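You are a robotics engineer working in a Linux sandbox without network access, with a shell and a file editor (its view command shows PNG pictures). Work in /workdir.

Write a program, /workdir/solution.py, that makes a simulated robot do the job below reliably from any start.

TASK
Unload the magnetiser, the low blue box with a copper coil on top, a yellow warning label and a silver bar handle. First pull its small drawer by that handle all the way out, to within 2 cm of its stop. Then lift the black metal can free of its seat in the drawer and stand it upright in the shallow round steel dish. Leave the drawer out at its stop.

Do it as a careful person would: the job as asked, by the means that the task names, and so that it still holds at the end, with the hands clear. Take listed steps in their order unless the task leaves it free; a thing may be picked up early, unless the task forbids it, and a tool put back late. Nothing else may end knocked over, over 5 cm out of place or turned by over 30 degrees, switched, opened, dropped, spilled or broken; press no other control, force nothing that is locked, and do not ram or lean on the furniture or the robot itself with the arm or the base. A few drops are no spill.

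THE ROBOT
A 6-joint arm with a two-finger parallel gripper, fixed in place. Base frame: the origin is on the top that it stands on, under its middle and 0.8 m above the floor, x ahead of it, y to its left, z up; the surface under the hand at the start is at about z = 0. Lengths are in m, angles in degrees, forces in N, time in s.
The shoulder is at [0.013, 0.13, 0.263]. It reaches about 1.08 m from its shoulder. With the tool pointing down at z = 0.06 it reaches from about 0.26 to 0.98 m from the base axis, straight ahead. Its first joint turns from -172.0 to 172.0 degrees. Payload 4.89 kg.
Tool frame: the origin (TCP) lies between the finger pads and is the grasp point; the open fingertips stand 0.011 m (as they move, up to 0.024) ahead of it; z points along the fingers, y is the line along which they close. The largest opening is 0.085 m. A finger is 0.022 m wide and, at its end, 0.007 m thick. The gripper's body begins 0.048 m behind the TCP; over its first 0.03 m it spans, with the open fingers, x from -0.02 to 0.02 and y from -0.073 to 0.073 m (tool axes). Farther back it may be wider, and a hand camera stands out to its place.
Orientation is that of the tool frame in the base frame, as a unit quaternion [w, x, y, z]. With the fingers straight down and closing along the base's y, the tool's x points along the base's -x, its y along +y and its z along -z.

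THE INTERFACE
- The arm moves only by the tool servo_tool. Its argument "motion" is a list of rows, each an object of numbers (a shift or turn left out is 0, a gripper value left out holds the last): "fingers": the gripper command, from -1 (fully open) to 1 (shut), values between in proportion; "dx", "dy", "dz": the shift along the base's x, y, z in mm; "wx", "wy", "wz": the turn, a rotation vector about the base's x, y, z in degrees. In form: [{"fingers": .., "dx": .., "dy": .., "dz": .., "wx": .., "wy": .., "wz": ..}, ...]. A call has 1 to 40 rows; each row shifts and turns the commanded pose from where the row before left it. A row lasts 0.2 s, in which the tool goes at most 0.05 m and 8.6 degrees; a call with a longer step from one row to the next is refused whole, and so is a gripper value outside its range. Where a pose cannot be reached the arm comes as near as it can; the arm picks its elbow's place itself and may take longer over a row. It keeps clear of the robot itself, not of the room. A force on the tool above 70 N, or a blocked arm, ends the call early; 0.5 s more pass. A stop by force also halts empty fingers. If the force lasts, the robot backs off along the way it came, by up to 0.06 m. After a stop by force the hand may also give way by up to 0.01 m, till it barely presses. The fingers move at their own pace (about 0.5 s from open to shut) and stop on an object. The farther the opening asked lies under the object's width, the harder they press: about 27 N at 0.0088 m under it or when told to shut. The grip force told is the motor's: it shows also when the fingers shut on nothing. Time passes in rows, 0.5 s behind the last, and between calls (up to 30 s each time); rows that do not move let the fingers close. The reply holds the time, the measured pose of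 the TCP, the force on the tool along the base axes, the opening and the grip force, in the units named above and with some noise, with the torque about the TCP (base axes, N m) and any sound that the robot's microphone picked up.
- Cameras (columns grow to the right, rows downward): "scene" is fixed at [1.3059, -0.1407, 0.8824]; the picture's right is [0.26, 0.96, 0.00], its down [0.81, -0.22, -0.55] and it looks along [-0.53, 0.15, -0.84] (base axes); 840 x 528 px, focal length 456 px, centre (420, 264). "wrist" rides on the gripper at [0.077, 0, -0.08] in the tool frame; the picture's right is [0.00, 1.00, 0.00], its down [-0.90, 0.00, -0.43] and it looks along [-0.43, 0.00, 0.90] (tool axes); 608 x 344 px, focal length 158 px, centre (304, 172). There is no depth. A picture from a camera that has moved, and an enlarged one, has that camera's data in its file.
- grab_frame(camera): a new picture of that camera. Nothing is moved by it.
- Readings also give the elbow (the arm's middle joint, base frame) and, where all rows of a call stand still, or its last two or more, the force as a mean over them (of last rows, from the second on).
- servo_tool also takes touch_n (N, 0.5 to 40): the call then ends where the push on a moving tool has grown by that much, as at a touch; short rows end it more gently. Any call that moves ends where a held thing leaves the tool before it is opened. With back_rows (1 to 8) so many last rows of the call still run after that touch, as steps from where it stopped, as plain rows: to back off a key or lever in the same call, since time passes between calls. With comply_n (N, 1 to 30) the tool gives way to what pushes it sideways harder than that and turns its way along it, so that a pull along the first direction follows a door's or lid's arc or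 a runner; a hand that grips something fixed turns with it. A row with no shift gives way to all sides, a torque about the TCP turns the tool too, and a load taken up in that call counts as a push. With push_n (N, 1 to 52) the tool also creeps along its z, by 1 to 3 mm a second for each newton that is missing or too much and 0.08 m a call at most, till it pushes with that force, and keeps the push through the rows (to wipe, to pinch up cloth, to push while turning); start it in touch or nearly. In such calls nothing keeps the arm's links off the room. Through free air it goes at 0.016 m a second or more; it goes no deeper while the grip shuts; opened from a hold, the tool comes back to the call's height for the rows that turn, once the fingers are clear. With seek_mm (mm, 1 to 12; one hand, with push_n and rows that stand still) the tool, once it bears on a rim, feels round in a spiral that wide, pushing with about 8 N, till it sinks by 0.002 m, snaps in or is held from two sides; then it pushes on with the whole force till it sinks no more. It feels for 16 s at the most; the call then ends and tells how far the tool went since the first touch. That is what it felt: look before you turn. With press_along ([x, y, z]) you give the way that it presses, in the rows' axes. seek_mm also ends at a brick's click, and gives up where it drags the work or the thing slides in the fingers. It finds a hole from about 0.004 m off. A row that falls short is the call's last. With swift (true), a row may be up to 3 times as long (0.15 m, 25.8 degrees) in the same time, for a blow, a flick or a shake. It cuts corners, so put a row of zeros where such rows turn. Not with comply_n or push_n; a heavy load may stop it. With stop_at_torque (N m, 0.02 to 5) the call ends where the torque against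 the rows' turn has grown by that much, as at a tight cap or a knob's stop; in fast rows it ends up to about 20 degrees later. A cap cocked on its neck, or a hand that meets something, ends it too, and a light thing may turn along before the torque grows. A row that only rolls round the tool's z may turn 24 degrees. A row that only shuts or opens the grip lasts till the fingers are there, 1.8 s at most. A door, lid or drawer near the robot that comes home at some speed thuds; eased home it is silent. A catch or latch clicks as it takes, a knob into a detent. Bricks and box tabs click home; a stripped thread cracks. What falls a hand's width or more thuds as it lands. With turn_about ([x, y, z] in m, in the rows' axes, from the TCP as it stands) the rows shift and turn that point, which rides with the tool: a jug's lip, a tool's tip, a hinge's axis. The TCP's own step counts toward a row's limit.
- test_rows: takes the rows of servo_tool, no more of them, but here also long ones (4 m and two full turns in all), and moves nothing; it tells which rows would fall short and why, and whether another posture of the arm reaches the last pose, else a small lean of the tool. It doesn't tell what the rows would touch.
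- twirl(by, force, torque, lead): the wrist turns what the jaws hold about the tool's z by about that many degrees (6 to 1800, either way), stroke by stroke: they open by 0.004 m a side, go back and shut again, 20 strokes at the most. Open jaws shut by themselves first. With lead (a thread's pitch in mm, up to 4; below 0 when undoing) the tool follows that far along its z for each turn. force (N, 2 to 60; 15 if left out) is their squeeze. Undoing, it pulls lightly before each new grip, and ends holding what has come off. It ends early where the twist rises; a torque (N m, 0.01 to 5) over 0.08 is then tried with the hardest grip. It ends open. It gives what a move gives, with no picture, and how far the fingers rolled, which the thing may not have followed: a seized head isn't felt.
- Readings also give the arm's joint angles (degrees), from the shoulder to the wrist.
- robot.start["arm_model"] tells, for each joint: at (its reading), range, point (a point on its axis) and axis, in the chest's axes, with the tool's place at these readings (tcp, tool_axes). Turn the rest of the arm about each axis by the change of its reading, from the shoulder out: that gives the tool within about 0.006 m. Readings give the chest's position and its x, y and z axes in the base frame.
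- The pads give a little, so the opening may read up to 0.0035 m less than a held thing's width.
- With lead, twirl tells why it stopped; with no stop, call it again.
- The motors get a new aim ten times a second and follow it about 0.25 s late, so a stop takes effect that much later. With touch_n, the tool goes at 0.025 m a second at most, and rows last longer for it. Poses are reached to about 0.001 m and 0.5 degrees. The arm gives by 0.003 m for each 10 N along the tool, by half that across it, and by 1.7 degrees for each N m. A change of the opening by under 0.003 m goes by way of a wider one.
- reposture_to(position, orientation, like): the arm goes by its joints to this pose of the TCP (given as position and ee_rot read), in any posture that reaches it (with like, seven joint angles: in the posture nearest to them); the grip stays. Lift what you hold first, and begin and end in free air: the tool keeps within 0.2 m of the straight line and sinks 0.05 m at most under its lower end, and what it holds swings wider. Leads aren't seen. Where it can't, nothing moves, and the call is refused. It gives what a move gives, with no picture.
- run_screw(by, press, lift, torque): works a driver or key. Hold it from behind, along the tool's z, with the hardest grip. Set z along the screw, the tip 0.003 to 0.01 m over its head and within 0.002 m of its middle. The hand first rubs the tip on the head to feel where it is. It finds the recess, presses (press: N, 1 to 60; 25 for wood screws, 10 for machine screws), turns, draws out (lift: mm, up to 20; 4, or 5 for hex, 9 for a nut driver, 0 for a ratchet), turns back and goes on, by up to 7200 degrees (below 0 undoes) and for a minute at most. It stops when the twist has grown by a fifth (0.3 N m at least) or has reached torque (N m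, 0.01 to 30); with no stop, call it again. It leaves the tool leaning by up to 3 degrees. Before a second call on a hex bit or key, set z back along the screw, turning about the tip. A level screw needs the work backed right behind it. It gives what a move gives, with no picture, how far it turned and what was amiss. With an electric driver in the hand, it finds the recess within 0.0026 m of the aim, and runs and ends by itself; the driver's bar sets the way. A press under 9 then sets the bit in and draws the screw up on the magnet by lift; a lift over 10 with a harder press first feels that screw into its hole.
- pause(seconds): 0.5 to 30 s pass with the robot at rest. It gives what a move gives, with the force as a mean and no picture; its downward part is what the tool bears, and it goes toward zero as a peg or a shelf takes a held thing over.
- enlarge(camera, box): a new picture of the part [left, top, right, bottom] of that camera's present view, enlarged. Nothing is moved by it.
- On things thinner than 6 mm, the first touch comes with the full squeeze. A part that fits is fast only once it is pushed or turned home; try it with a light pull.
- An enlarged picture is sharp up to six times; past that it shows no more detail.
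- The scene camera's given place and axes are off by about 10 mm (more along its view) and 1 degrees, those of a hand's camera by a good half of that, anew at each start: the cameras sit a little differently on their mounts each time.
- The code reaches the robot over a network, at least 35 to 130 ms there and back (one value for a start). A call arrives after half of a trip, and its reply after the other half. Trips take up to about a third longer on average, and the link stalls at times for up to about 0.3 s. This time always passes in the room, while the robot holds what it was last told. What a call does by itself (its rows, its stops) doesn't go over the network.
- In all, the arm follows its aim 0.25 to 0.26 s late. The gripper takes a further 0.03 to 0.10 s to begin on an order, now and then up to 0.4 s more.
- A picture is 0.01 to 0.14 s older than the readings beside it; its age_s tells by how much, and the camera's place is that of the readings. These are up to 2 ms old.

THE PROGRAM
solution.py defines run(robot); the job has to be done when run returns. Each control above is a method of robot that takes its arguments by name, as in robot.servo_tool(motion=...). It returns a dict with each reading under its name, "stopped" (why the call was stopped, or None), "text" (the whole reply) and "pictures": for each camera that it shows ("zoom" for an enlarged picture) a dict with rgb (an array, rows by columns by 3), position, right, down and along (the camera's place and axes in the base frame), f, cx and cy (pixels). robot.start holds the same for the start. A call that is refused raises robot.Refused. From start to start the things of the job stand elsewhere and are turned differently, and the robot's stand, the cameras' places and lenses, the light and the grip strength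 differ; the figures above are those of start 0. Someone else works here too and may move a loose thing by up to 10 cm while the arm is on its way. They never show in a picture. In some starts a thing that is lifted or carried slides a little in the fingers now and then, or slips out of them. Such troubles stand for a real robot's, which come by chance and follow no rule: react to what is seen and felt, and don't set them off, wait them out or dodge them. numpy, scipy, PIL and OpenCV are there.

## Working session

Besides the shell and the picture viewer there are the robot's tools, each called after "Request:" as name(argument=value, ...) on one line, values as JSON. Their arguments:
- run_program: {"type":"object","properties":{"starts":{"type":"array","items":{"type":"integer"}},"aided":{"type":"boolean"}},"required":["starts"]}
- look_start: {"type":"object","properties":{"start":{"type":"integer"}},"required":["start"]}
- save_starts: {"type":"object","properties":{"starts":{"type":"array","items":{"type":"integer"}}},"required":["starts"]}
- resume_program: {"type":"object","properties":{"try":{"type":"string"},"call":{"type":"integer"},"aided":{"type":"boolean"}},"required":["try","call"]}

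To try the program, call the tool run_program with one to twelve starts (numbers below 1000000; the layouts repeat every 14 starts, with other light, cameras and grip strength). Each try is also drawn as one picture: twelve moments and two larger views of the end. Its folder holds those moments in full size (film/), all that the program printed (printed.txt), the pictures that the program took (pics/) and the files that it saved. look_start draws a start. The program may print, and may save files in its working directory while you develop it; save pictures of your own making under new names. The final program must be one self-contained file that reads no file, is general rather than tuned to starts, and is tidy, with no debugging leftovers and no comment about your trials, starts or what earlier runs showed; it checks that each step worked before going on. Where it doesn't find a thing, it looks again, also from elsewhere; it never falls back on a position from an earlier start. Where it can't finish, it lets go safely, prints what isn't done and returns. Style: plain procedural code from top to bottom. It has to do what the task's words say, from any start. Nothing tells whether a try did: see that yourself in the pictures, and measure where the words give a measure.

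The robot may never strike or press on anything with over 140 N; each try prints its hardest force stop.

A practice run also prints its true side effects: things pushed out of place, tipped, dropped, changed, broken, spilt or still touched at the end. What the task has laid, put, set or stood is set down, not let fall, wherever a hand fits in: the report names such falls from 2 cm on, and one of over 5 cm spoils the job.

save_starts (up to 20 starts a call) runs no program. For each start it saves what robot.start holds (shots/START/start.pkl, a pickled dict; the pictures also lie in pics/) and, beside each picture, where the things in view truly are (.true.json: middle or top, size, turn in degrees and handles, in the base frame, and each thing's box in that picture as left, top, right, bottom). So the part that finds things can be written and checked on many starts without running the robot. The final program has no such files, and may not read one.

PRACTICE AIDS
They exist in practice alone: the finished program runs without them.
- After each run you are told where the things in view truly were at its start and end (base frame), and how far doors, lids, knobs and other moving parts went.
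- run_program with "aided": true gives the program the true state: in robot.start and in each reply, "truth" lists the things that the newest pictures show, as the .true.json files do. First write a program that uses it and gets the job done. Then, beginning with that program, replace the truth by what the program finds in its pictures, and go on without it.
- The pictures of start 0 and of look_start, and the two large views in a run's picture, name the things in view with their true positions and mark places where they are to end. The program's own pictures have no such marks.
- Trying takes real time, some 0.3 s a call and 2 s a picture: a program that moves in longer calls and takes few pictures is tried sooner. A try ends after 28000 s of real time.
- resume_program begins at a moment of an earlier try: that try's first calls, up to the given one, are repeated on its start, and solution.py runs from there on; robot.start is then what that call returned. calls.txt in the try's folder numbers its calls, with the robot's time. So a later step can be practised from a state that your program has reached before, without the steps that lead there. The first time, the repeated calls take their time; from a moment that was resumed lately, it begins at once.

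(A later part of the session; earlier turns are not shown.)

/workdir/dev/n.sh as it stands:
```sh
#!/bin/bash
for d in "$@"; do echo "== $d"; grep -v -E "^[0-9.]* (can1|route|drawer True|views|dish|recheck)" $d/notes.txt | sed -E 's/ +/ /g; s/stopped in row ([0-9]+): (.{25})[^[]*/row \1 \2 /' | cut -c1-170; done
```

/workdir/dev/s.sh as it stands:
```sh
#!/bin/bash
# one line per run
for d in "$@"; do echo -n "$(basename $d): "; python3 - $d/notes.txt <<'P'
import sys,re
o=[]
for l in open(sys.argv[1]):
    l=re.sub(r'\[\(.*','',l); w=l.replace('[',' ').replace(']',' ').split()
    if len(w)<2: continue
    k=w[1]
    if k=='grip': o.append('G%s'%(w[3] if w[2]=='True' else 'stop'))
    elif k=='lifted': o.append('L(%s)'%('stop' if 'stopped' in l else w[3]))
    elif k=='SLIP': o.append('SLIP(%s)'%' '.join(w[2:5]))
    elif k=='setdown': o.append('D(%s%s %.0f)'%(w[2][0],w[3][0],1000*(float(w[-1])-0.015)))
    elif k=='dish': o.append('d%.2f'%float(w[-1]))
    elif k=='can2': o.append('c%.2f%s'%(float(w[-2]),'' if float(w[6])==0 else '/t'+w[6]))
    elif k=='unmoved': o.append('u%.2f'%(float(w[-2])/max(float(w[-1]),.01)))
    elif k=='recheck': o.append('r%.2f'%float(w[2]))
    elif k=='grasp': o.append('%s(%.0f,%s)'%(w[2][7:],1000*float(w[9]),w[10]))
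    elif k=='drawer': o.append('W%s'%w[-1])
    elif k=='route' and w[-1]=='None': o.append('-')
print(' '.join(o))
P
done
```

```bash
cd /workdir; dev/s.sh runs/015_*; grep -E " (can2|grasp|lifted|release|SLIP) " runs/015_start121/notes.txt | sed -E 's/ +/ /g; s/stopped in row ([0-9]+): (.{25})[^[]*/row \1 \2 /' | cut -c1-130
```

```text
015_start112: W0.1698 d0.84 c0.82 in_dish(6,35.) r0.93 G0.0615 L(0.0615) u0.99 D(TT 1) u0.71 d0.82 - - - - c0.81 W0.1698
015_start113: W0.1703 d0.68 c0.78 in_dish(20,-15.) r0.92 G0.0592 L(0.0592) u0.66 D(TT 1) u0.58 d0.62 - c0.78 W0.17
015_start114: W0.1697 d0.97 c0.73 in_dish(15,-5.) r0.54 G0.0597 L(0.0595) u0.90 D(TT 1) u0.89 d0.97 - c0.79 W0.1699
015_start115: W0.1697 d0.87 c0.82 in_dish(15,-20.) r0.90 G0.0613 L(0.0608) u0.96 D(TF -1) D(TT -1) u0.91 d0.86 - c0.74 W0.17
015_start116: W0.1698 d0.98 c0.76 in_dish(14,0.) r0.85 G0.0605 L(0.0605) u1.00 D(TT 0) u0.99 d0.98 c0.69 W0.1698
015_start117: W0.1694 d0.90 c0.77 in_dish(18,-30.) r0.96 G0.0601 L(0.0601) SLIP(0.7913 0.0574 0.1849) d0.96 c0.63 in_dish(19,-15.) r0.95 G0.0617 L(0.0613) u1.00 D(TT 21) u0.93 d0.87 - c0.75 W0.1696
015_start118: W0.1701 d0.85 c0.76 in_dish(16,-35.) r0.97 G0.0612 L(0.0057) SLIP(0.6633 0.0911 0.1449) d0.98 c0.68 in_dish(15,-25.) r0.94 G0.0619 L(stop) SLIP(0.6722 0.0775 0.1312) D(TT 116) d0.99 c0.67 in_dish(14,-25.) r0.92 G0.0638 L(0.0613) u0.97 D(TT 2) u0.94 d0.85 - c0.74 W0.1668
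015_start119: W0.1698 d0.98 c0.75 in_dish(18,-10.) r0.73 G0.0615 L(0.0615) u0.97 D(TT 0) u0.90 d0.94 - c0.77 W0.17
015_start120: W0.1699 d0.92 c0.72 in_dish(18,-5.) r0.77 G0.0619 L(0.0619) u0.95 D(TF 17) D(TT 17) u0.92 d0.93 c0.62 W0.1695
015_start121: W0.1702 d0.95 c0.81 in_dish(15,-5.) r0.74 G0.062 L(0.062) SLIP(0.856 0.0217 0.1835) d0.95 c0.67/t90. to_lie(17,-90.) r0.69 G0.0617 L(0.0596) u0.89 D(TT 15) u0.89 d0.95 c0.57/t90. to_lie(12,-90.) r0.57 G0.0591 L(0.059) u0.87 D(TT 2) u0.90 d0.95 c0.56/t90. to_lie(11,-90.) r0.69 G0.0593 L(stop) SLIP(0.9275 -0.0379 0.1015) d0.95 c0.67/t90. to_lie(7,-90.) r0.76 G0.0593 L(0.0593) u0.87 D(TT 8) u0.92 d0.95 c0.67/t90. to_lie(9,-90.) r0.73 G0.0595 L(0.0589) u0.84 D(TT 2) u0.91 d0.95 c0.65/t90. to_lie(11,-90.) r0.77 G0.059 L(0.0507) SLIP(0.9266 -0.0352 0.1023) D(TT 65) d0.95 c0.65/t90. to_lie(6,-90.) r0.74 G0.0586 L(0.0586) u0.86 D(TF -0) D(TT -0) u0.91 d0.95 c0.65/t90. in_dish(6,-75.) r0.73 G0.0593 L(0.0593) u0.04 D(TT 3) u1.25 d0.95 c0.74 W0.1697
015_start122: W0.1699 d0.97 c0.79 in_dish(16,-5.) r0.63 G0.0617 L(0.0617) u0.88 D(TT 1) u0.87 d0.98 c0.69 W0.1698
015_start123: W0.17 d0.98 c0.73 in_dish(14,10.) r0.80 G0.0593 L(0.0593) u1.01 D(TT 3) u1.00 d0.98 c0.75 W0.1696
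66.2 can2 [0.6796 0.074 0.0727 0. 0. ] 0.8136 3 
66.2 grasp places_in_dish [ 0.6796 0.074 0.0852 -52.5 -5. 0. ] 0.0151 [-5. 0.03 0. ] 0.078 0.0 
94.5 lifted None 0.062 [0.04, 0.1, -4.83] 0.13 
95.5 release places_in_dish [ 0.931 -0.0435 0.0692 -52.5 -5. 0. ] [0.822 0.0522 0.1842] 
100.8 SLIP [ 0.856 0.0217 0.1835 -52.408 -5.0254 0.083 ] row 12 the held thing left the t 
119.3 can2 [ 0.8421 0.0955 0.0304 -0.625 90. ] 0.6687 3 
119.3 grasp places_to_lie [ 0.8421 0.0946 0.0373 -0.625 0. 7.5 ] 0.0173 [-90. 0.0425 0.007 ] 0.078 270.0 
141.2 lifted None 0.0596 [0.47, -0.29, -4.47] 0.08 
142.2 release places_to_lie [ 0.931 -0.0435 0.0514 -0.2294 -0. 0. ] [0.887 0.0253 0.1664] 
176.0 can2 [ 0.9302 -0.0496 0.0444 -0.625 90. ] 0.5667 3 
176.0 grasp places_to_lie [ 0.9303 -0.0478 0.0512 -0.625 0. -15. ] 0.0119 [-90. 0.0425 0.007 ] 0.078 270.0 
199.3 lifted None 0.059 [-0.17, -0.15, -4.59] 0.04 
200.3 release places_to_lie [ 0.931 -0.0435 0.0514 -0.2294 -0. 0. ] [ 0.9309 -0.0453 0.1364] 
228.4 can2 [ 0.9287 -0.0361 0.0444 0. 90. ] 0.5581 3 
228.4 grasp places_to_lie [ 0.9287 -0.0379 0.0512 0. -0. 15. ] 0.011 [-90. 0.0425 0.007 ] 0.078 270.0 
251.7 lifted row 14 the held thing left the t [-0.57, -0.27, 0.67] -0.08 
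252.7 SLIP [ 0.9275 -0.0379 0.1015 -0.371 0.1822 15.0611] None 0.0 
270.4 can2 [ 0.9265 -0.0241 0.0444 3.125 90. ] 0.6736 3 
270.4 grasp places_to_lie [ 0.9266 -0.0259 0.0512 3.125 -0. 15. ] 0.0073 [-90. 0.0425 0.007 ] 0.078 270.0 
290.9 lifted None 0.0593 [-0.36, 0.27, -4.48] -0.11 
291.9 release places_to_lie [ 0.931 -0.0435 0.0514 -0.2294 -0. 0. ] [ 0.9283 -0.0344 0.1364] 
317.1 can2 [ 0.9337 -0.055 0.0444 -0.625 90. ] 0.668 3 
317.1 grasp places_to_lie [ 0.9338 -0.0532 0.0512 -0.625 0. -15. ] 0.0093 [-90. 0.0425 0.007 ] 0.078 270.0 
337.9 lifted None 0.0589 [-0.03, -0.42, -4.59] 0.01 
338.9 release places_to_lie [ 0.931 -0.0435 0.0514 -0.2294 -0. 0. ] [ 0.9327 -0.0482 0.1364] 
365.9 can2 [ 0.9277 -0.0355 0.0444 0. 90. ] 0.6547 3 
365.9 grasp places_to_lie [ 0.9277 -0.0373 0.0512 0. -0. 15. ] 0.0109 [-90. 0.0425 0.007 ] 0.078 270.0 
386.6 lifted None 0.0507 [0.18, 0.34, -4.34] 0.03 
387.7 SLIP [ 0.9266 -0.0352 0.1023 0.2424 -0.0831 15.2879] None 0.0507 
412.8 can2 [ 0.9272 -0.022 0.0444 3.125 90. ] 0.6509 3 
412.8 grasp places_to_lie [ 0.9273 -0.0238 0.0512 3.125 -0. 15. ] 0.0065 [-90. 0.0425 0.007 ] 0.078 270.0 
436.0 lifted None 0.0586 [0.07, -0.02, -4.56] -0.03 
437.0 release places_to_lie [ 0.931 -0.044 0.0514 -0.2294 -0. 0. ] [ 0.9287 -0.034 0.1364] 
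467.7 can2 [ 0.9337 -0.0375 0.0444 0.625 90. ] 0.6526 3 
467.7 grasp places_in_dish [ 0.9195 -0.0394 0.0509 -3.3421 14.4775 15.5041] 0.0062 [-75. 0.03 0.007] 0.078 270.0 
491.4 lifted None 0.0593 [0.19, 0.22, -4.26] 0.22 
492.5 release places_in_dish [ 0.9226 -0.0504 0.071 -97.5 -75. 0. ] [ 0.9174 -0.0552 0.156 ] 
529.2 can2 [ 0.9235 -0.0288 0.0567 0. 0. ] 0.7432 3 
```

```bash
cd /workdir; python3 - <<'E'
from PIL import Image
import numpy as np,glob
fs=[('runs/012_start7/pics/081_zoom.png','top'),(sorted(glob.glob('runs/012_start13/pics/*zoom.png'))[-1],'top'),('runs/012_start4/pics/081_zoom.png','bottom'),(sorted(glob.glob('runs/012_start10/pics/*zoom.png'))[-1],'bottom')]
ims=[]
for f,n in fs:
    a=np.array(Image.open(f).convert('RGB').crop((170,0,430,200)).resize((780,600),Image.BICUBIC)).astype(float)
    ims.append(np.clip(a*2.6,0,255).astype(np.uint8))
Image.fromarray(np.vstack([np.hstack(ims[:2]),np.hstack(ims[2:])])).save('dev/a.png')
E
```

```text
(no output)
```

View /workdir/dev/a.png

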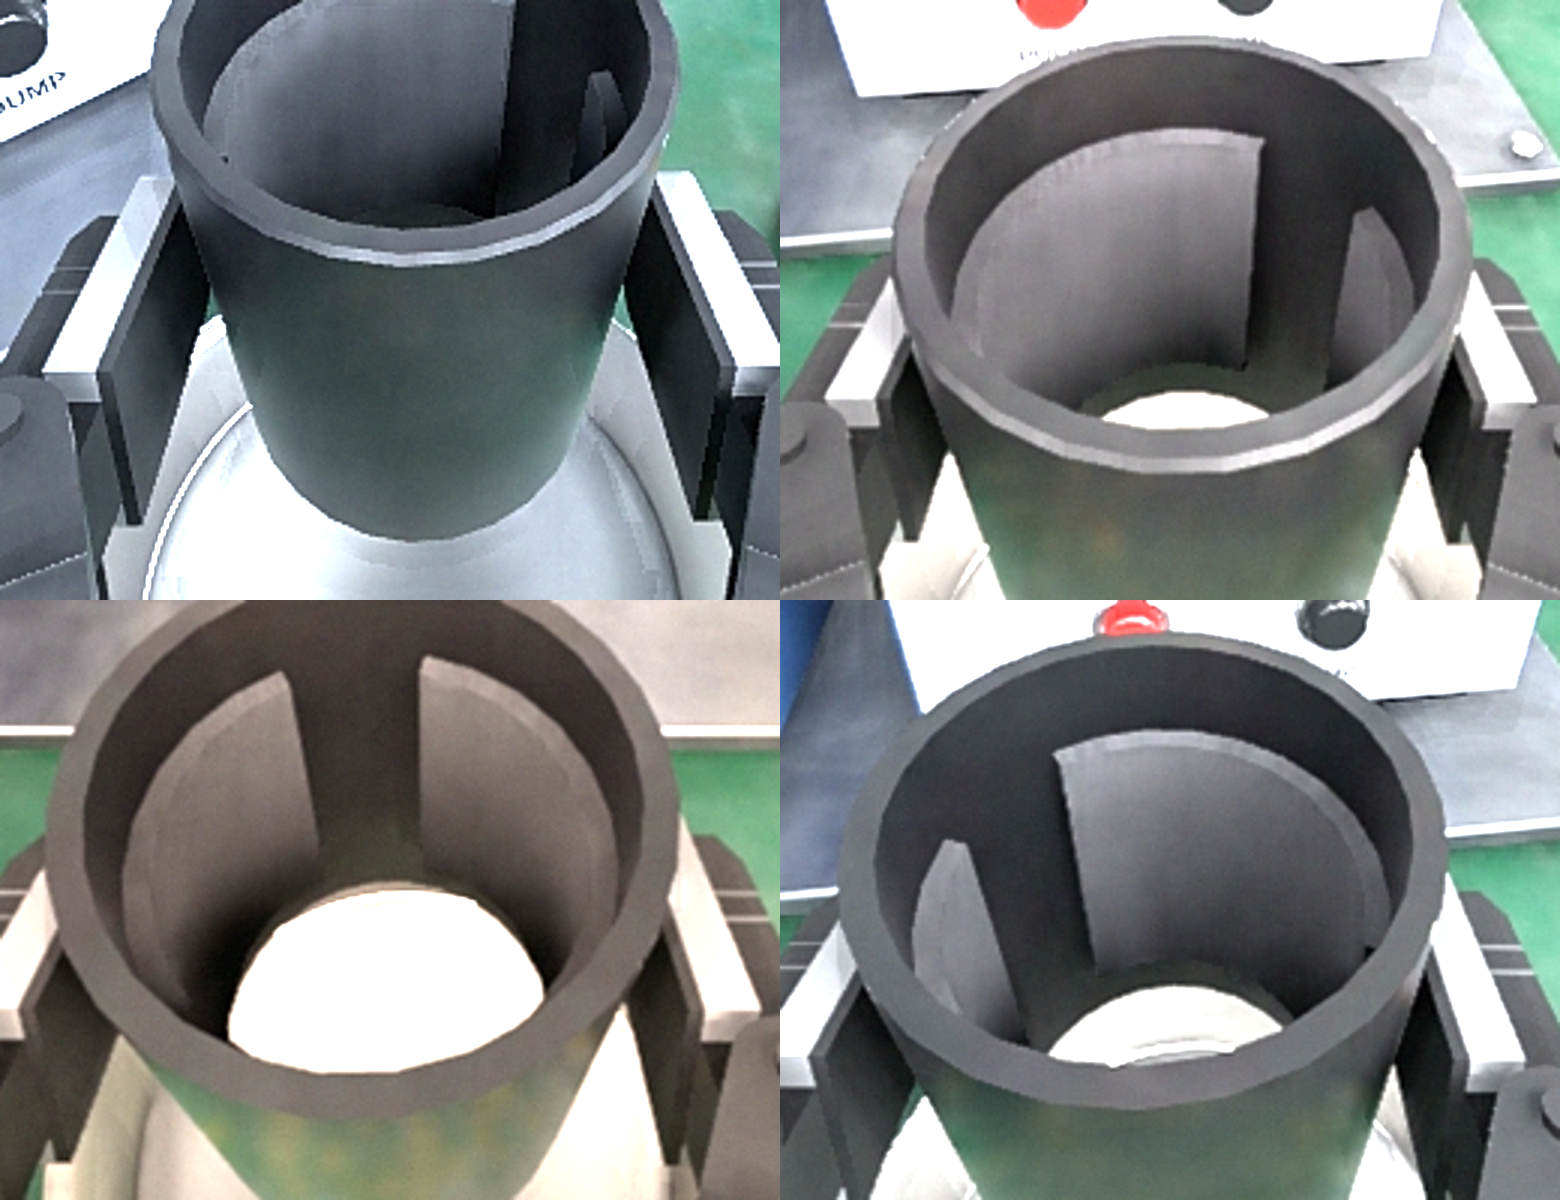

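```bash
cd /workdir && wc -l src/*.py && cat dev/build.sh && cat src/a_head.py src/b_geo.py
```

```text
   61 src/a_head.py
  170 src/b_geo.py
   79 src/b_move.py
  200 src/c_cam.py
  217 src/d_find.py
  343 src/e_job.py
   46 src/z_debug.py
 1116 total
cd /workdir; cat src/a_head.py src/b_geo.py src/b_move.py src/c_cam.py src/d_find.py src/e_job.py src/z_debug.py > solution.py; python3 -m pyflakes solution.py 2>/dev/null; python3 -c "import ast;ast.parse(open('solution.py').read())"
"""Unload the magnetiser: pull its drawer out to the stop, then stand the can in the steel dish.

Everything is found with the hand camera. The warning label gives the magnetiser's place and,
seen from several sides, the camera's mount error. Grasps and routes are chosen for clearance.
Lengths are in m and angles in degrees. A pose is [x, y, z, heading, lean, side]: the tool points
down, leans toward its heading (camera on the low side) and tips sideways to the left.
"""
from itertools import product
from types import SimpleNamespace

import cv2
import numpy as np
from scipy import ndimage
from scipy.optimize import least_squares
from scipy.spatial.transform import Rotation as Rot

UP = np.array([0.0, 0.0, 1.0])
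DOWNWARD = Rot.from_euler("y", 180, degrees=True)
OPENING = 0.085
TRAVEL_HEIGHT = 0.37
HEADINGS = np.arange(-172.5, 180.1, 7.5)

CAN_RADIUS, CAN_HEIGHT = 0.0302, 0.085
CAN_OPENING, NARROW_OPENING = 0.078, 0.070
CARRY_STEP = 0.025
SLIDE_ROOM = 0.04
HOVER = 0.085
DISH_RADIUS, DISH_BORE, DISH_HEIGHT, DISH_FLOOR = 0.0742, 0.064, 0.042, 0.014

# The magnetiser's own frame has its origin on the bench under the label of the shut drawer,
# x to the right as one faces it and y into the machine. A solid is a box (x, y, z ranges)
# grown sideways by a radius; a ring also has the radius of its bore.
LABEL_SIZE, LABEL_HEIGHT = (0.070, 0.028), 0.1245
BAR = np.array([0.0, -0.036, 0.0725])
SEAT = np.array([0.0, 0.107, 0.030])
PLINTH = ((-0.11, 0.42), (-0.018, 0.27), (0.0, 0.012), 0.0)
TRAY = ((-0.069, 0.069), (0.009, 0.228), (0.018, 0.030), 0.0)
FIXED_SOLIDS = [
    PLINTH,
    ((-0.083, 0.083), (0.009, 0.22), (0.144, 0.156), 0.0),   # housing roof
    ((-0.083, -0.072), (0.009, 0.22), (0.0, 0.156), 0.0),    # housing walls
    ((0.072, 0.083), (0.009, 0.22), (0.0, 0.156), 0.0),
    ((0.0, 0.0), (0.105, 0.105), (0.156, 0.23), 0.064),      # coil
    ((0.0, 0.15), (0.085, 0.135), (0.156, 0.21), 0.0),       # leads
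    ((0.15, 0.39), (0.043, 0.26), (0.0, 0.278), 0.0),        # control box
    ((0.17, 0.365), (0.008, 0.043), (0.128, 0.175), 0.0),    # its knobs
    ((0.215, 0.325), (0.022, 0.043), (0.058, 0.09), 0.0),    # its buttons
    ((-0.9, -0.3), (0.0, 0.3), (0.0, 0.25), 0.0),            # kept clear for the machines to either side
    ((0.56, 0.9), (-0.15, 0.3), (0.0, 0.12), 0.0),
]
DRAWER_SOLIDS = [
    TRAY,
    ((-0.083, 0.083), (0.0, 0.009), (0.014, 0.153), 0.0),    # front plate
    ((-0.046, 0.046), (-0.042, 0.0), (0.066, 0.079), 0.0),   # handle
]


class NotDone(Exception):
    """A step could not be finished."""


# ---------------------------------------------------------------- poses, shapes and clearance

def rotation_of(poses):
    return Rot.from_euler("ZYX", np.asarray(poses)[..., 3:] * [1, -1, 1], degrees=True) * DOWNWARD


def pose_of(position, rotation):
    return np.hstack([position, (rotation * DOWNWARD.inv()).as_euler("ZYX", degrees=True) * [1, -1, 1]])


def toward(heading):
    return np.array([np.cos(np.radians(heading)), np.sin(np.radians(heading)), 0.0])


def shifted(poses, shift):
    moved = np.array(poses, float)
    moved[..., :3] += shift
    return moved


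def backed(poses, distance):
    """The poses drawn back along the tool."""
    return shifted(poses, -distance * rotation_of(poses).apply(UP))


def along_path(waypoints, step, turn):
    """Poses along straight lines through the waypoints, at most `step` and about `turn` apart."""
    poses = [np.array(waypoints[0], float)]
    for start, end in zip(waypoints, waypoints[1:]):
        change = np.array(end) - start
        count = int(np.ceil(max(np.linalg.norm(change[:3]) / step, np.abs(change[3:]).sum() / turn)))
        poses += [start + change * k / count for k in range(1, count + 1)]
    return np.array(poses)


def from_machine(job, points, out=0.0):
    """Base coordinates of points of the magnetiser, or of its drawer drawn `out`."""
    return job.origin + Rot.from_euler("z", job.yaw, degrees=True).apply(np.asarray(points) - [0.0, out, 0.0])


def to_machine(job, points):
    return (points - job.origin) @ Rot.from_euler("z", job.yaw, degrees=True).as_matrix()


def finger_boxes(width):
    """Boxes (x, y, z ranges in the tool frame) round the fingers, their links and the palm."""
    inner, ahead = width / 2, 0.013 * (1 - (width / OPENING) ** 2)
    one_side = [((-0.011, 0.011), (inner, inner + 0.009), (-0.028 + ahead, 0.011 + ahead)),
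                ((-0.017, 0.017), (inner - 0.004, inner + 0.032), (-0.048, -0.027 + ahead)),
                ((-0.020, 0.020), (0.0, 0.058 + 0.4 * inner), (-0.098, -0.048))]
    return one_side + [(x, (-y[1], -y[0]), z) for x, y, z in one_side]


def box_corners(box):
    return np.array(list(product(*box)))


def box_surface(box, spacing):
    ticks = [np.linspace(low, high, int(np.ceil((high - low) / spacing)) + 1) for low, high in box]
    points = np.array(list(product(*ticks)))
    return points[np.isclose(points[..., None], np.array(box)).any(axis=(1, 2))]


def hand_points(width):
    """Points on the fingers, the gripper's housing, the camera and the plug opposite to it."""
    boxes = finger_boxes(width) + [((-0.030, 0.030), (-0.042, 0.042), (-0.105, -0.075)),
                                   ((0.062, 0.100), (-0.022, 0.022), (-0.122, -0.080)),
                                   ((0.035, 0.062), (-0.012, 0.012), (-0.127, -0.100)),
                                   ((-0.057, -0.035), (-0.018, 0.018), (-0.125, -0.085))]
    return np.vstack([box_surface(box, 0.01) for box in boxes])


def can_axes(cans):
    """Cans are rows of x, y, z of the middle, heading and tilt of the axis."""
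    heading, tilt = np.radians(cans[:, 3]), np.radians(cans[:, 4])
    return np.column_stack([np.sin(tilt) * np.cos(heading), np.sin(tilt) * np.sin(heading), np.cos(tilt)])


def end_for_end(can):
    return can + [0, 0, 0, 0, 180]


def can_points(middle, axis, below=0.0):
    """Points on a can's wall, lengthened at its foot by `below`."""
    across = np.linalg.svd(axis[None])[2][1:]
    angle = np.linspace(0, 2 * np.pi, 20, endpoint=False)
    ring = CAN_RADIUS * np.column_stack([np.cos(angle), np.sin(angle)]) @ across
    return np.vstack([middle + ring + h * axis for h in np.linspace(-CAN_HEIGHT / 2 - below, CAN_HEIGHT / 2, 10)])


def arm_measures(start):
    """The arm's dimensions, from the model that the robot gives of itself."""
    model = start["arm_model"]
    points, axes = np.array(model["point"]) + start["chest position"], np.array(model["axis"])
    tcp = np.array(model["tcp"]) + start["chest position"]
    return SimpleNamespace(shoulder=np.append(points[0, :2], points[1, 2]),
                           upper=np.linalg.norm(np.cross(points[3] - points[1], axes[1])),
                           fore=np.linalg.norm(np.cross(points[4] - points[3], axes[1])),
                           aside=(points[5] - points[0]) @ axes[1],
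                           wrist=(points[5] - points[6]) @ axes[5],
                           tool=(tcp - points[5]) @ axes[6])


def arm_posture(arm, poses):
    """Whether the arm reaches each pose in its working posture, and balls that enclose it there."""
    axes = rotation_of(poses).as_matrix()
    x, z = axes[:, :, 0], axes[:, :, 2]
    hub = poses[:, :3] - arm.tool * z
    flat = (hub - arm.shoulder)[:, :2]
    swing = np.arctan2(flat[:, 1], flat[:, 0]) - np.arcsin(np.minimum(arm.aside / np.linalg.norm(flat, axis=1), 1))
    left = np.column_stack([-np.sin(swing), np.cos(swing), 0 * swing])
    back = np.cross(left, z)
    bend = np.linalg.norm(back, axis=1)
    back /= np.maximum(bend, 1e-6)[:, None]
    roll = np.degrees(np.arctan2((np.cross(back, x) * z).sum(axis=1), (back * x).sum(axis=1)))
    wrist = hub + arm.wrist * back
    stretch = np.linalg.norm(wrist - arm.aside * left - arm.shoulder, axis=1)
    reached = (stretch < 0.99 * (arm.upper + arm.fore)) & (stretch > 0.25) & (np.abs(roll) < 168) & (bend > 0.4)
    balls = [(hub + d * z, 0.04) for d in (-0.03, 0.0, 0.03, 0.06, 0.09, 0.115)]
    balls += [(hub + d * back, 0.045) for d in (0.05, 0.1, 0.125)]
    balls += [(wrist - d * left, 0.05) for d in (0.05, 0.1, 0.15)]
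    return reached, np.stack([centre for centre, _ in balls], axis=1), np.array([r for _, r in balls])


def machine_solids(job):
    return FIXED_SOLIDS + [(x, (y[0] - job.out, y[1] - job.out), z, r) for x, y, z, r in DRAWER_SOLIDS]


def solids_now(job):
    """The magnetiser and the dish, in the magnetiser's frame."""
    solids = machine_solids(job)
    if job.dish is not None:
        x, y, z = to_machine(job, job.dish)
        solids += [((x, x), (y, y), (0.0, z), DISH_RADIUS, DISH_BORE), ((x, x), (y, y), (0.0, DISH_FLOOR), DISH_RADIUS)]
    return solids


def can_solids(job, can):
    """Solids that cover a can at rest."""
    axis = can_axes(can[None])[0]
    middles = to_machine(job, can[:3] + np.outer([-0.025, 0.0, 0.025], axis))
    return [((x, x), (y, y), (0.0, z + (0.018 if axis[2] > 0.9 else CAN_RADIUS)), CAN_RADIUS + 0.003)
            for x, y, z in middles]


def distance_to(solids, points):
    """How far points of the magnetiser's frame are from the solids and the bench (below 0: inside)."""
    px, py, pz = np.moveaxis(points.astype(np.float32), -1, 0)
    nearest = pz.copy()
    for x, y, z, radius, *bore in solids:
        dx, dy, dz = (np.maximum(np.float32(r[0]) - p, p - np.float32(r[1])) for r, p in ((x, px), (y, py), (z, pz)))
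        flat = np.sqrt(np.maximum(dx, 0) ** 2 + np.maximum(dy, 0) ** 2) + np.minimum(np.maximum(dx, dy), 0) - radius
        if bore:
            flat = np.maximum(flat, bore[0] - radius - flat)
        outside = np.sqrt(np.maximum(flat, 0) ** 2 + np.maximum(dz, 0) ** 2)
        nearest = np.minimum(nearest, outside + np.minimum(np.maximum(flat, dz), 0))
    return nearest


def clearance(job, poses, points, solids):
    """Room round the arm and the points that ride with the tool, per pose; -1 out of reach."""
    reached, centres, radii = arm_posture(job.arm, poses)
    room = np.full(len(poses), -1.0)
    if reached.any():
        placed = poses[reached, None, :3] + points @ rotation_of(poses[reached]).as_matrix().transpose(0, 2, 1)
        room[reached] = np.minimum(distance_to(solids, to_machine(job, placed)).min(axis=1),
                                   (distance_to(solids, to_machine(job, centres[reached])) - radii).min(axis=1))
    return room
```

```bash
cd /workdir && cat src/b_move.py src/c_cam.py
```

```text
# ---------------------------------------------------------------- moving

def tool_pose(job):
    w, x, y, z = job.reading["ee_rot"]
    return pose_of(job.reading["position"], Rot.from_quat([x, y, z, w]))


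def move(job, waypoints, step=0.04, touch=None):
    """Go through the waypoints, `step` per row. True if nothing stopped the tool on its way."""
    poses = along_path([tool_pose(job)] + list(waypoints), step, min(7.5, 250 * step))
    rotations = rotation_of(poses)
    turns = (rotations[1:] * rotations[:-1].inv()).as_rotvec(degrees=True)
    rows = [dict(zip(("dx", "dy", "dz", "wx", "wy", "wz"), values))
            for values in np.hstack([np.diff(poses[:, :3], axis=0) * 1000, turns]).tolist()] + [{}, {}]
    options = {"touch_n": touch} if touch else {}
    for first in range(0, len(rows), 40):
        job.reading = job.robot.servo_tool(motion=rows[first:first + 40], **options)
        if job.reading["stopped"]:
            return False
    return True


def set_fingers(job, width):
    """Ask for an opening (0 grips) and return the one that is reached."""
    job.reading = job.robot.servo_tool(motion=[{"fingers": 1.0 - 2.0 * width / OPENING}, {}])
    return job.reading["grip_width"]


def candidate_routes(job, start, goal):
    """Waypoints of routes from start to goal, the low and straight ones first."""
    span, across = goal[:3] - start[:3], toward(job.yaw)
    aside = np.cross(UP, span) / max(np.linalg.norm(span), 0.1)
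    swerves = (0 * aside, 0.04 * aside, -0.04 * aside, (span @ across) * across - span / 2)
    evenly, at_first, early, late, at_last = (0, 0.5, 1), (1, 1, 1), (0, 1, 1), (0, 0, 1), (0, 0, 0)
    timings = [(when, when) for when in (evenly, late, at_last, at_first, early)] + [(early, late), (late, early)]
    for rise, swerve, raised, (turn, tip) in product((0.0, 0.03, 0.06, 0.1, 0.15, 0.2, 0.26), swerves,
                                                     ((1, 1, 1), (1, 1, 0), (0, 1, 1)), timings):
        height = max(start[2], goal[2]) + rise
        if height <= TRAVEL_HEIGHT + 0.05:
            way = np.array([start, start, start, shifted((start + goal) / 2, swerve), goal, goal, goal])
            way[1:6, 2] = np.where(np.repeat(raised, (2, 1, 2)), height, way[1:6, 2])
            way[2:5, 3:] = start[3:] + np.transpose([turn, tip, tip]) * (goal[3:] - start[3:])
            yield way


def route_to(job, goal):
    """Waypoints of the lowest route to a pose that keeps the hand and its load clear, or None."""
    start, goal = tool_pose(job), np.array(goal, float)
    points, solids = hand_points(job.reading["grip_width"]), solids_now(job)
    if job.held is not None:
        points = np.vstack([points, can_points(*job.held, below=SLIDE_ROOM)])
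    elif job.can is not None:
        solids += can_solids(job, job.can)
    ends = clearance(job, np.array([start, goal]), points, solids)
    if ends[1] < -0.003:
        return None
    best, best_spare = None, -0.008
    for way in candidate_routes(job, start, goal):
        poses = along_path(way, 0.015, 7.5)
        if not arm_posture(job.arm, poses)[0][1:].all():
            continue
        from_ends = np.linalg.norm(poses[:, None, :3] - [start[:3], goal[:3]], axis=2)
        needed = np.minimum(0.02, (np.where(ends > -1, ends, 0) - 0.002 + 0.1 * from_ends).min(axis=1))
        room = clearance(job, poses, points, solids)
        spare = (room - needed)[1:].min(initial=0.0)
        if spare > best_spare and room[1:].min(initial=1.0) > min(ends.min(), 0.005) - 0.002:
            best, best_spare = way[1:], spare
            if spare >= 0:
                break
    return best


def travel(job, goal):
    """Go to a pose by a clear route. False if there is none or the tool was stopped on it."""
    route = route_to(job, goal)
    note('route', goal, None if route is None else np.round(route[2, :3], 3))
    return route is not None and move(job, route, 0.04 if job.held is None else CARRY_STEP)


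# ---------------------------------------------------------------- pictures

def camera_of(picture, mount):
    """The picture's camera, corrected by the mount error (shift and turn in the camera's axes)."""
    axes = np.column_stack([picture["right"], picture["down"], picture["along"]])
    return {"place": np.array(picture["position"]) + axes @ mount[:3],
            "axes": axes @ Rot.from_rotvec(mount[3:]).as_matrix(),
            "f": picture["f"], "centre": np.array([picture["cx"], picture["cy"]]) - 0.5,
            "rgb": picture["rgb"]}


def project(cam, points):
    local = (np.asarray(points) - cam["place"]) @ cam["axes"]
    return cam["centre"] + cam["f"] * local[..., :2] / np.maximum(local[..., 2:], 1e-4)


def sample(image, pixels, outside=np.nan):
    """Values of a one-channel image at sub-pixel places."""
    return ndimage.map_coordinates(image, [pixels[..., 1], pixels[..., 0]], order=1, cval=outside)


def channels(rgb):
    return np.moveaxis(rgb.astype(np.float32), -1, 0)


def look(job, target=None, reach=0.0):
    """A hand camera picture: the whole view, or enlarged to show `reach` around a target point."""
    if target is None:
        return job.robot.grab_frame(camera="wrist")["pictures"]["wrist"]
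    first, pose = camera_of(job.robot.start["pictures"]["wrist"], job.mount), tool_pose(job)
    turn = rotation_of(pose) * rotation_of(job.first_pose).inv()
    cam = dict(first, place=pose[:3] + turn.apply(first["place"] - job.first_pose[:3]),
               axes=turn.as_matrix() @ first["axes"])
    size = np.array(cam["rgb"].shape[1::-1], float)
    depth = max((target - cam["place"]) @ cam["axes"][:, 2], 0.02)
    half = size / 2 * np.clip(2 * cam["f"] * reach / depth / size[1], 1 / 6, 1)
    middle = np.clip(project(cam, target), half, size - half)
    box = np.concatenate([middle - half, middle + half]).round().astype(int).tolist()
    return job.robot.enlarge(camera="wrist", box=box)["pictures"]["zoom"]


# ---------------------------------------------------------------- finding the magnetiser

def is_yellow(rgb):
    r, g, b = channels(rgb)
    return (np.minimum(r, g) - b > 0.3 * np.maximum(r, g) + 8) & (g > 0.65 * r) & (g < 1.25 * r)


def is_blue(rgb):
    r, g, b = channels(rgb)
    return (b > 1.2 * r + 3) & (b > 1.08 * g)


def label_blobs(rgb):
    """Outlines of the yellow patches that lie on blue, the largest first."""
    yellow = cv2.morphologyEx(is_yellow(rgb).astype(np.uint8), cv2.MORPH_CLOSE, np.ones((3, 3)))
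    blue = is_blue(rgb)
    hulls = [cv2.convexHull(c) for c in cv2.findContours(yellow, cv2.RETR_EXTERNAL, cv2.CHAIN_APPROX_NONE)[0]]
    found = []
    for hull in sorted(hulls, key=cv2.contourArea, reverse=True)[:30]:
        inside = cv2.fillConvexPoly(np.zeros_like(yellow), hull, 1)
        ring = cv2.dilate(inside, np.ones((9, 9))) > cv2.dilate(inside, np.ones((5, 5)))
        if inside.sum() >= 12 and blue[ring].mean() > 0.6:
            found.append(hull[:, 0].astype(float))
    return found


def label_corners(rgb):
    """The four corners of the warning label in an enlarged picture, or None."""
    blobs = label_blobs(rgb)
    if not blobs:
        return None
    hull = blobs[0].astype(np.float32)
    for slack in (0.01, 0.02, 0.03, 0.05):
        quad = cv2.approxPolyDP(hull, slack * cv2.arcLength(hull, True), True)[:, 0].astype(float)
        if len(quad) == 4:
            break
    else:
        return None
    r, _, b = channels(rgb)
    warmth = ndimage.gaussian_filter(r - b, 0.7)
    offsets = np.arange(-3, 5.01, 0.25)
    for _ in range(2):
        lines = []
        for a, c in zip(quad, np.roll(quad, -1, axis=0)):
            normal = np.array([c[1] - a[1], a[0] - c[0]]) / np.linalg.norm(c - a)
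            normal *= np.sign(normal @ (a - quad.mean(axis=0)))
            along = a + np.linspace(0.12, 0.88, 30)[:, None] * (c - a)
            profiles = sample(warmth, along[:, None] + offsets[:, None] * normal)
            if np.isnan(profiles).any():
                return None
            fall = np.maximum(-np.gradient(profiles, axis=1), 0)
            fall = np.maximum(fall - 0.6 * fall.max(axis=1, keepdims=True), 0) + 1e-9
            edge = along + (fall @ offsets / fall.sum(axis=1))[:, None] * normal
            dx, dy, x, y = cv2.fitLine(edge.astype(np.float32), cv2.DIST_HUBER, 0.5, 0.01, 0.01)[:, 0]
            lines.append(np.array([dy, -dx, dx * y - dy * x], float))
        meets = np.cross(np.roll(lines, 1, axis=0), lines)
        quad = meets[:, :2] / meets[:, 2:]
    return quad


def label_model(label):
    """Corners of the label from its middle, turn (radians), width and height."""
    across = np.array([np.cos(label[3]), np.sin(label[3]), 0.0]) * label[4]
    return label[:3] + np.array([[-1, -1], [1, -1], [1, 1], [-1, 1]]) / 2 @ np.array([across, UP * label[5]])


def label_from_one_view(cam, corners):
    """The upright label of known size that explains the corners, or None."""
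    rays = np.column_stack([(corners - cam["centre"]) / cam["f"], np.ones(4)]) @ cam["axes"].T
    sight = rays.mean(axis=0)
    guess = np.append(cam["place"] + 0.35 * sight, np.arctan2(-sight[0], sight[1]))
    if cv2.contourArea(corners.astype(np.float32), oriented=True) > 0:
        corners = corners[::-1]
    fits = [least_squares(lambda p, k=k: (project(cam, label_model(np.append(p, LABEL_SIZE)))
                                          - np.roll(corners, k, axis=0)).ravel(), guess, x_scale=0.1)
            for k in range(4)]
    best = min(fits, key=lambda fit: fit.cost)
    if np.abs(best.fun).max() > 0.04 * np.ptp(corners, axis=0).max() or not 0.08 < best.x[2] < 0.17:
        return None
    return np.append(best.x, LABEL_SIZE)


def search_label(job):
    """Look over the bench from one place after another for the yellow label on the blue drawer."""
    move(job, [shifted(tool_pose(job), UP * max(TRAVEL_HEIGHT - tool_pose(job)[2], 0.001))])
    for x, y, lean, side in ((0.60, -0.15, 0, 25), (0.75, -0.20, 0, 25), (0.45, -0.30, 15, 20),
                             (0.50, 0.10, 20, 0), (0.60, 0.15, 0, -25)):
        move(job, [[x, y, TRAVEL_HEIGHT, 0, lean, side]])
        cam = camera_of(look(job), job.mount)
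        for blob in label_blobs(cam["rgb"])[:4]:
            ray = cam["axes"] @ np.append((blob.mean(axis=0) - cam["centre"]) / cam["f"], 1.0)
            zoom = camera_of(look(job, cam["place"] + ray, np.ptp(blob, axis=0).max() / cam["f"]), job.mount)
            corners = label_corners(zoom["rgb"])
            label = None if corners is None else label_from_one_view(zoom, corners)
            if label is not None:
                return label
    return None


def fit_label_and_mount(label, views):
    """The label's pose and size and the camera's mount error that agree best with all views."""
    def misfit(p):
        errors = []
        for picture, corners in views:
            cam = camera_of(picture, p[6:])
            errors.append((project(cam, label_model(p[:6])) - corners).ravel() / cam["f"] / 0.001)
        return np.concatenate(errors + [p[6:9] / 0.01, p[9:] / 0.02, (p[4:6] - LABEL_SIZE) / 0.001])

    fit = least_squares(misfit, np.append(label, np.zeros(6)), x_scale=0.01, loss="soft_l1")
    return fit.x[:6], fit.x[6:], np.sqrt(np.mean(fit.fun ** 2))


def place_magnetiser(job, label):
    job.origin, job.yaw = label[:3] - UP * LABEL_HEIGHT, np.degrees(label[3])


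def locate_magnetiser(job):
    """View the label from several sides to place the machine and to calibrate the hand camera."""
    for _ in range(2):
        label = search_label(job)
        if label is None:
            continue
        place_magnetiser(job, label)
        views = []
        for heading, lean, side, distance in ((-55, -30, 19, 0.19), (0, 0, 25, 0.25), (-30, 0, 55, 0.17),
                                              (76, 44, 10, 0.17), (0, 0, 40, 0.14)):
            if not travel(job, backed(np.append(label[:3], [job.yaw + heading, lean, side]), distance)):
                continue
            picture = look(job, label[:3], 0.06)
            corners = label_corners(picture["rgb"])
            if corners is not None:
                expected = project(camera_of(picture, job.mount), label_model(label))
                expected += corners.mean(axis=0) - expected.mean(axis=0)
                orders = [np.roll(corners[::way], k, axis=0) for way in (1, -1) for k in range(4)]
                views.append((picture, min(orders, key=lambda order: np.abs(order - expected).sum())))
        if len(views) >= 4:
            label, mount, misfit = fit_label_and_mount(label, views)
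            if misfit < 2.0:
                job.mount = mount
                place_magnetiser(job, label)
                return
    raise NotDone("the magnetiser was not found")


def measure_drawer(job):
    """How far the drawer stands out, by its label."""
    label = from_machine(job, UP * LABEL_HEIGHT, job.out)
    for heading, side, distance in ((0, 35, 0.17), (25, 45, 0.21), (-20, 25, 0.26)):
        if travel(job, backed(np.append(label, [job.yaw + heading, 0, side]), distance)):
            cam = camera_of(look(job, label, 0.5 * distance), job.mount)
            corners = label_corners(cam["rgb"])
            seen = None if corners is None else label_from_one_view(cam, corners)
            if seen is not None:
                sight = to_machine(job, seen[:3]) - to_machine(job, cam["place"])
                eye = to_machine(job, cam["place"])
                return -(eye[1] + sight[1] * (LABEL_HEIGHT - eye[2]) / sight[2])
    raise NotDone("the drawer's label is out of sight")
```

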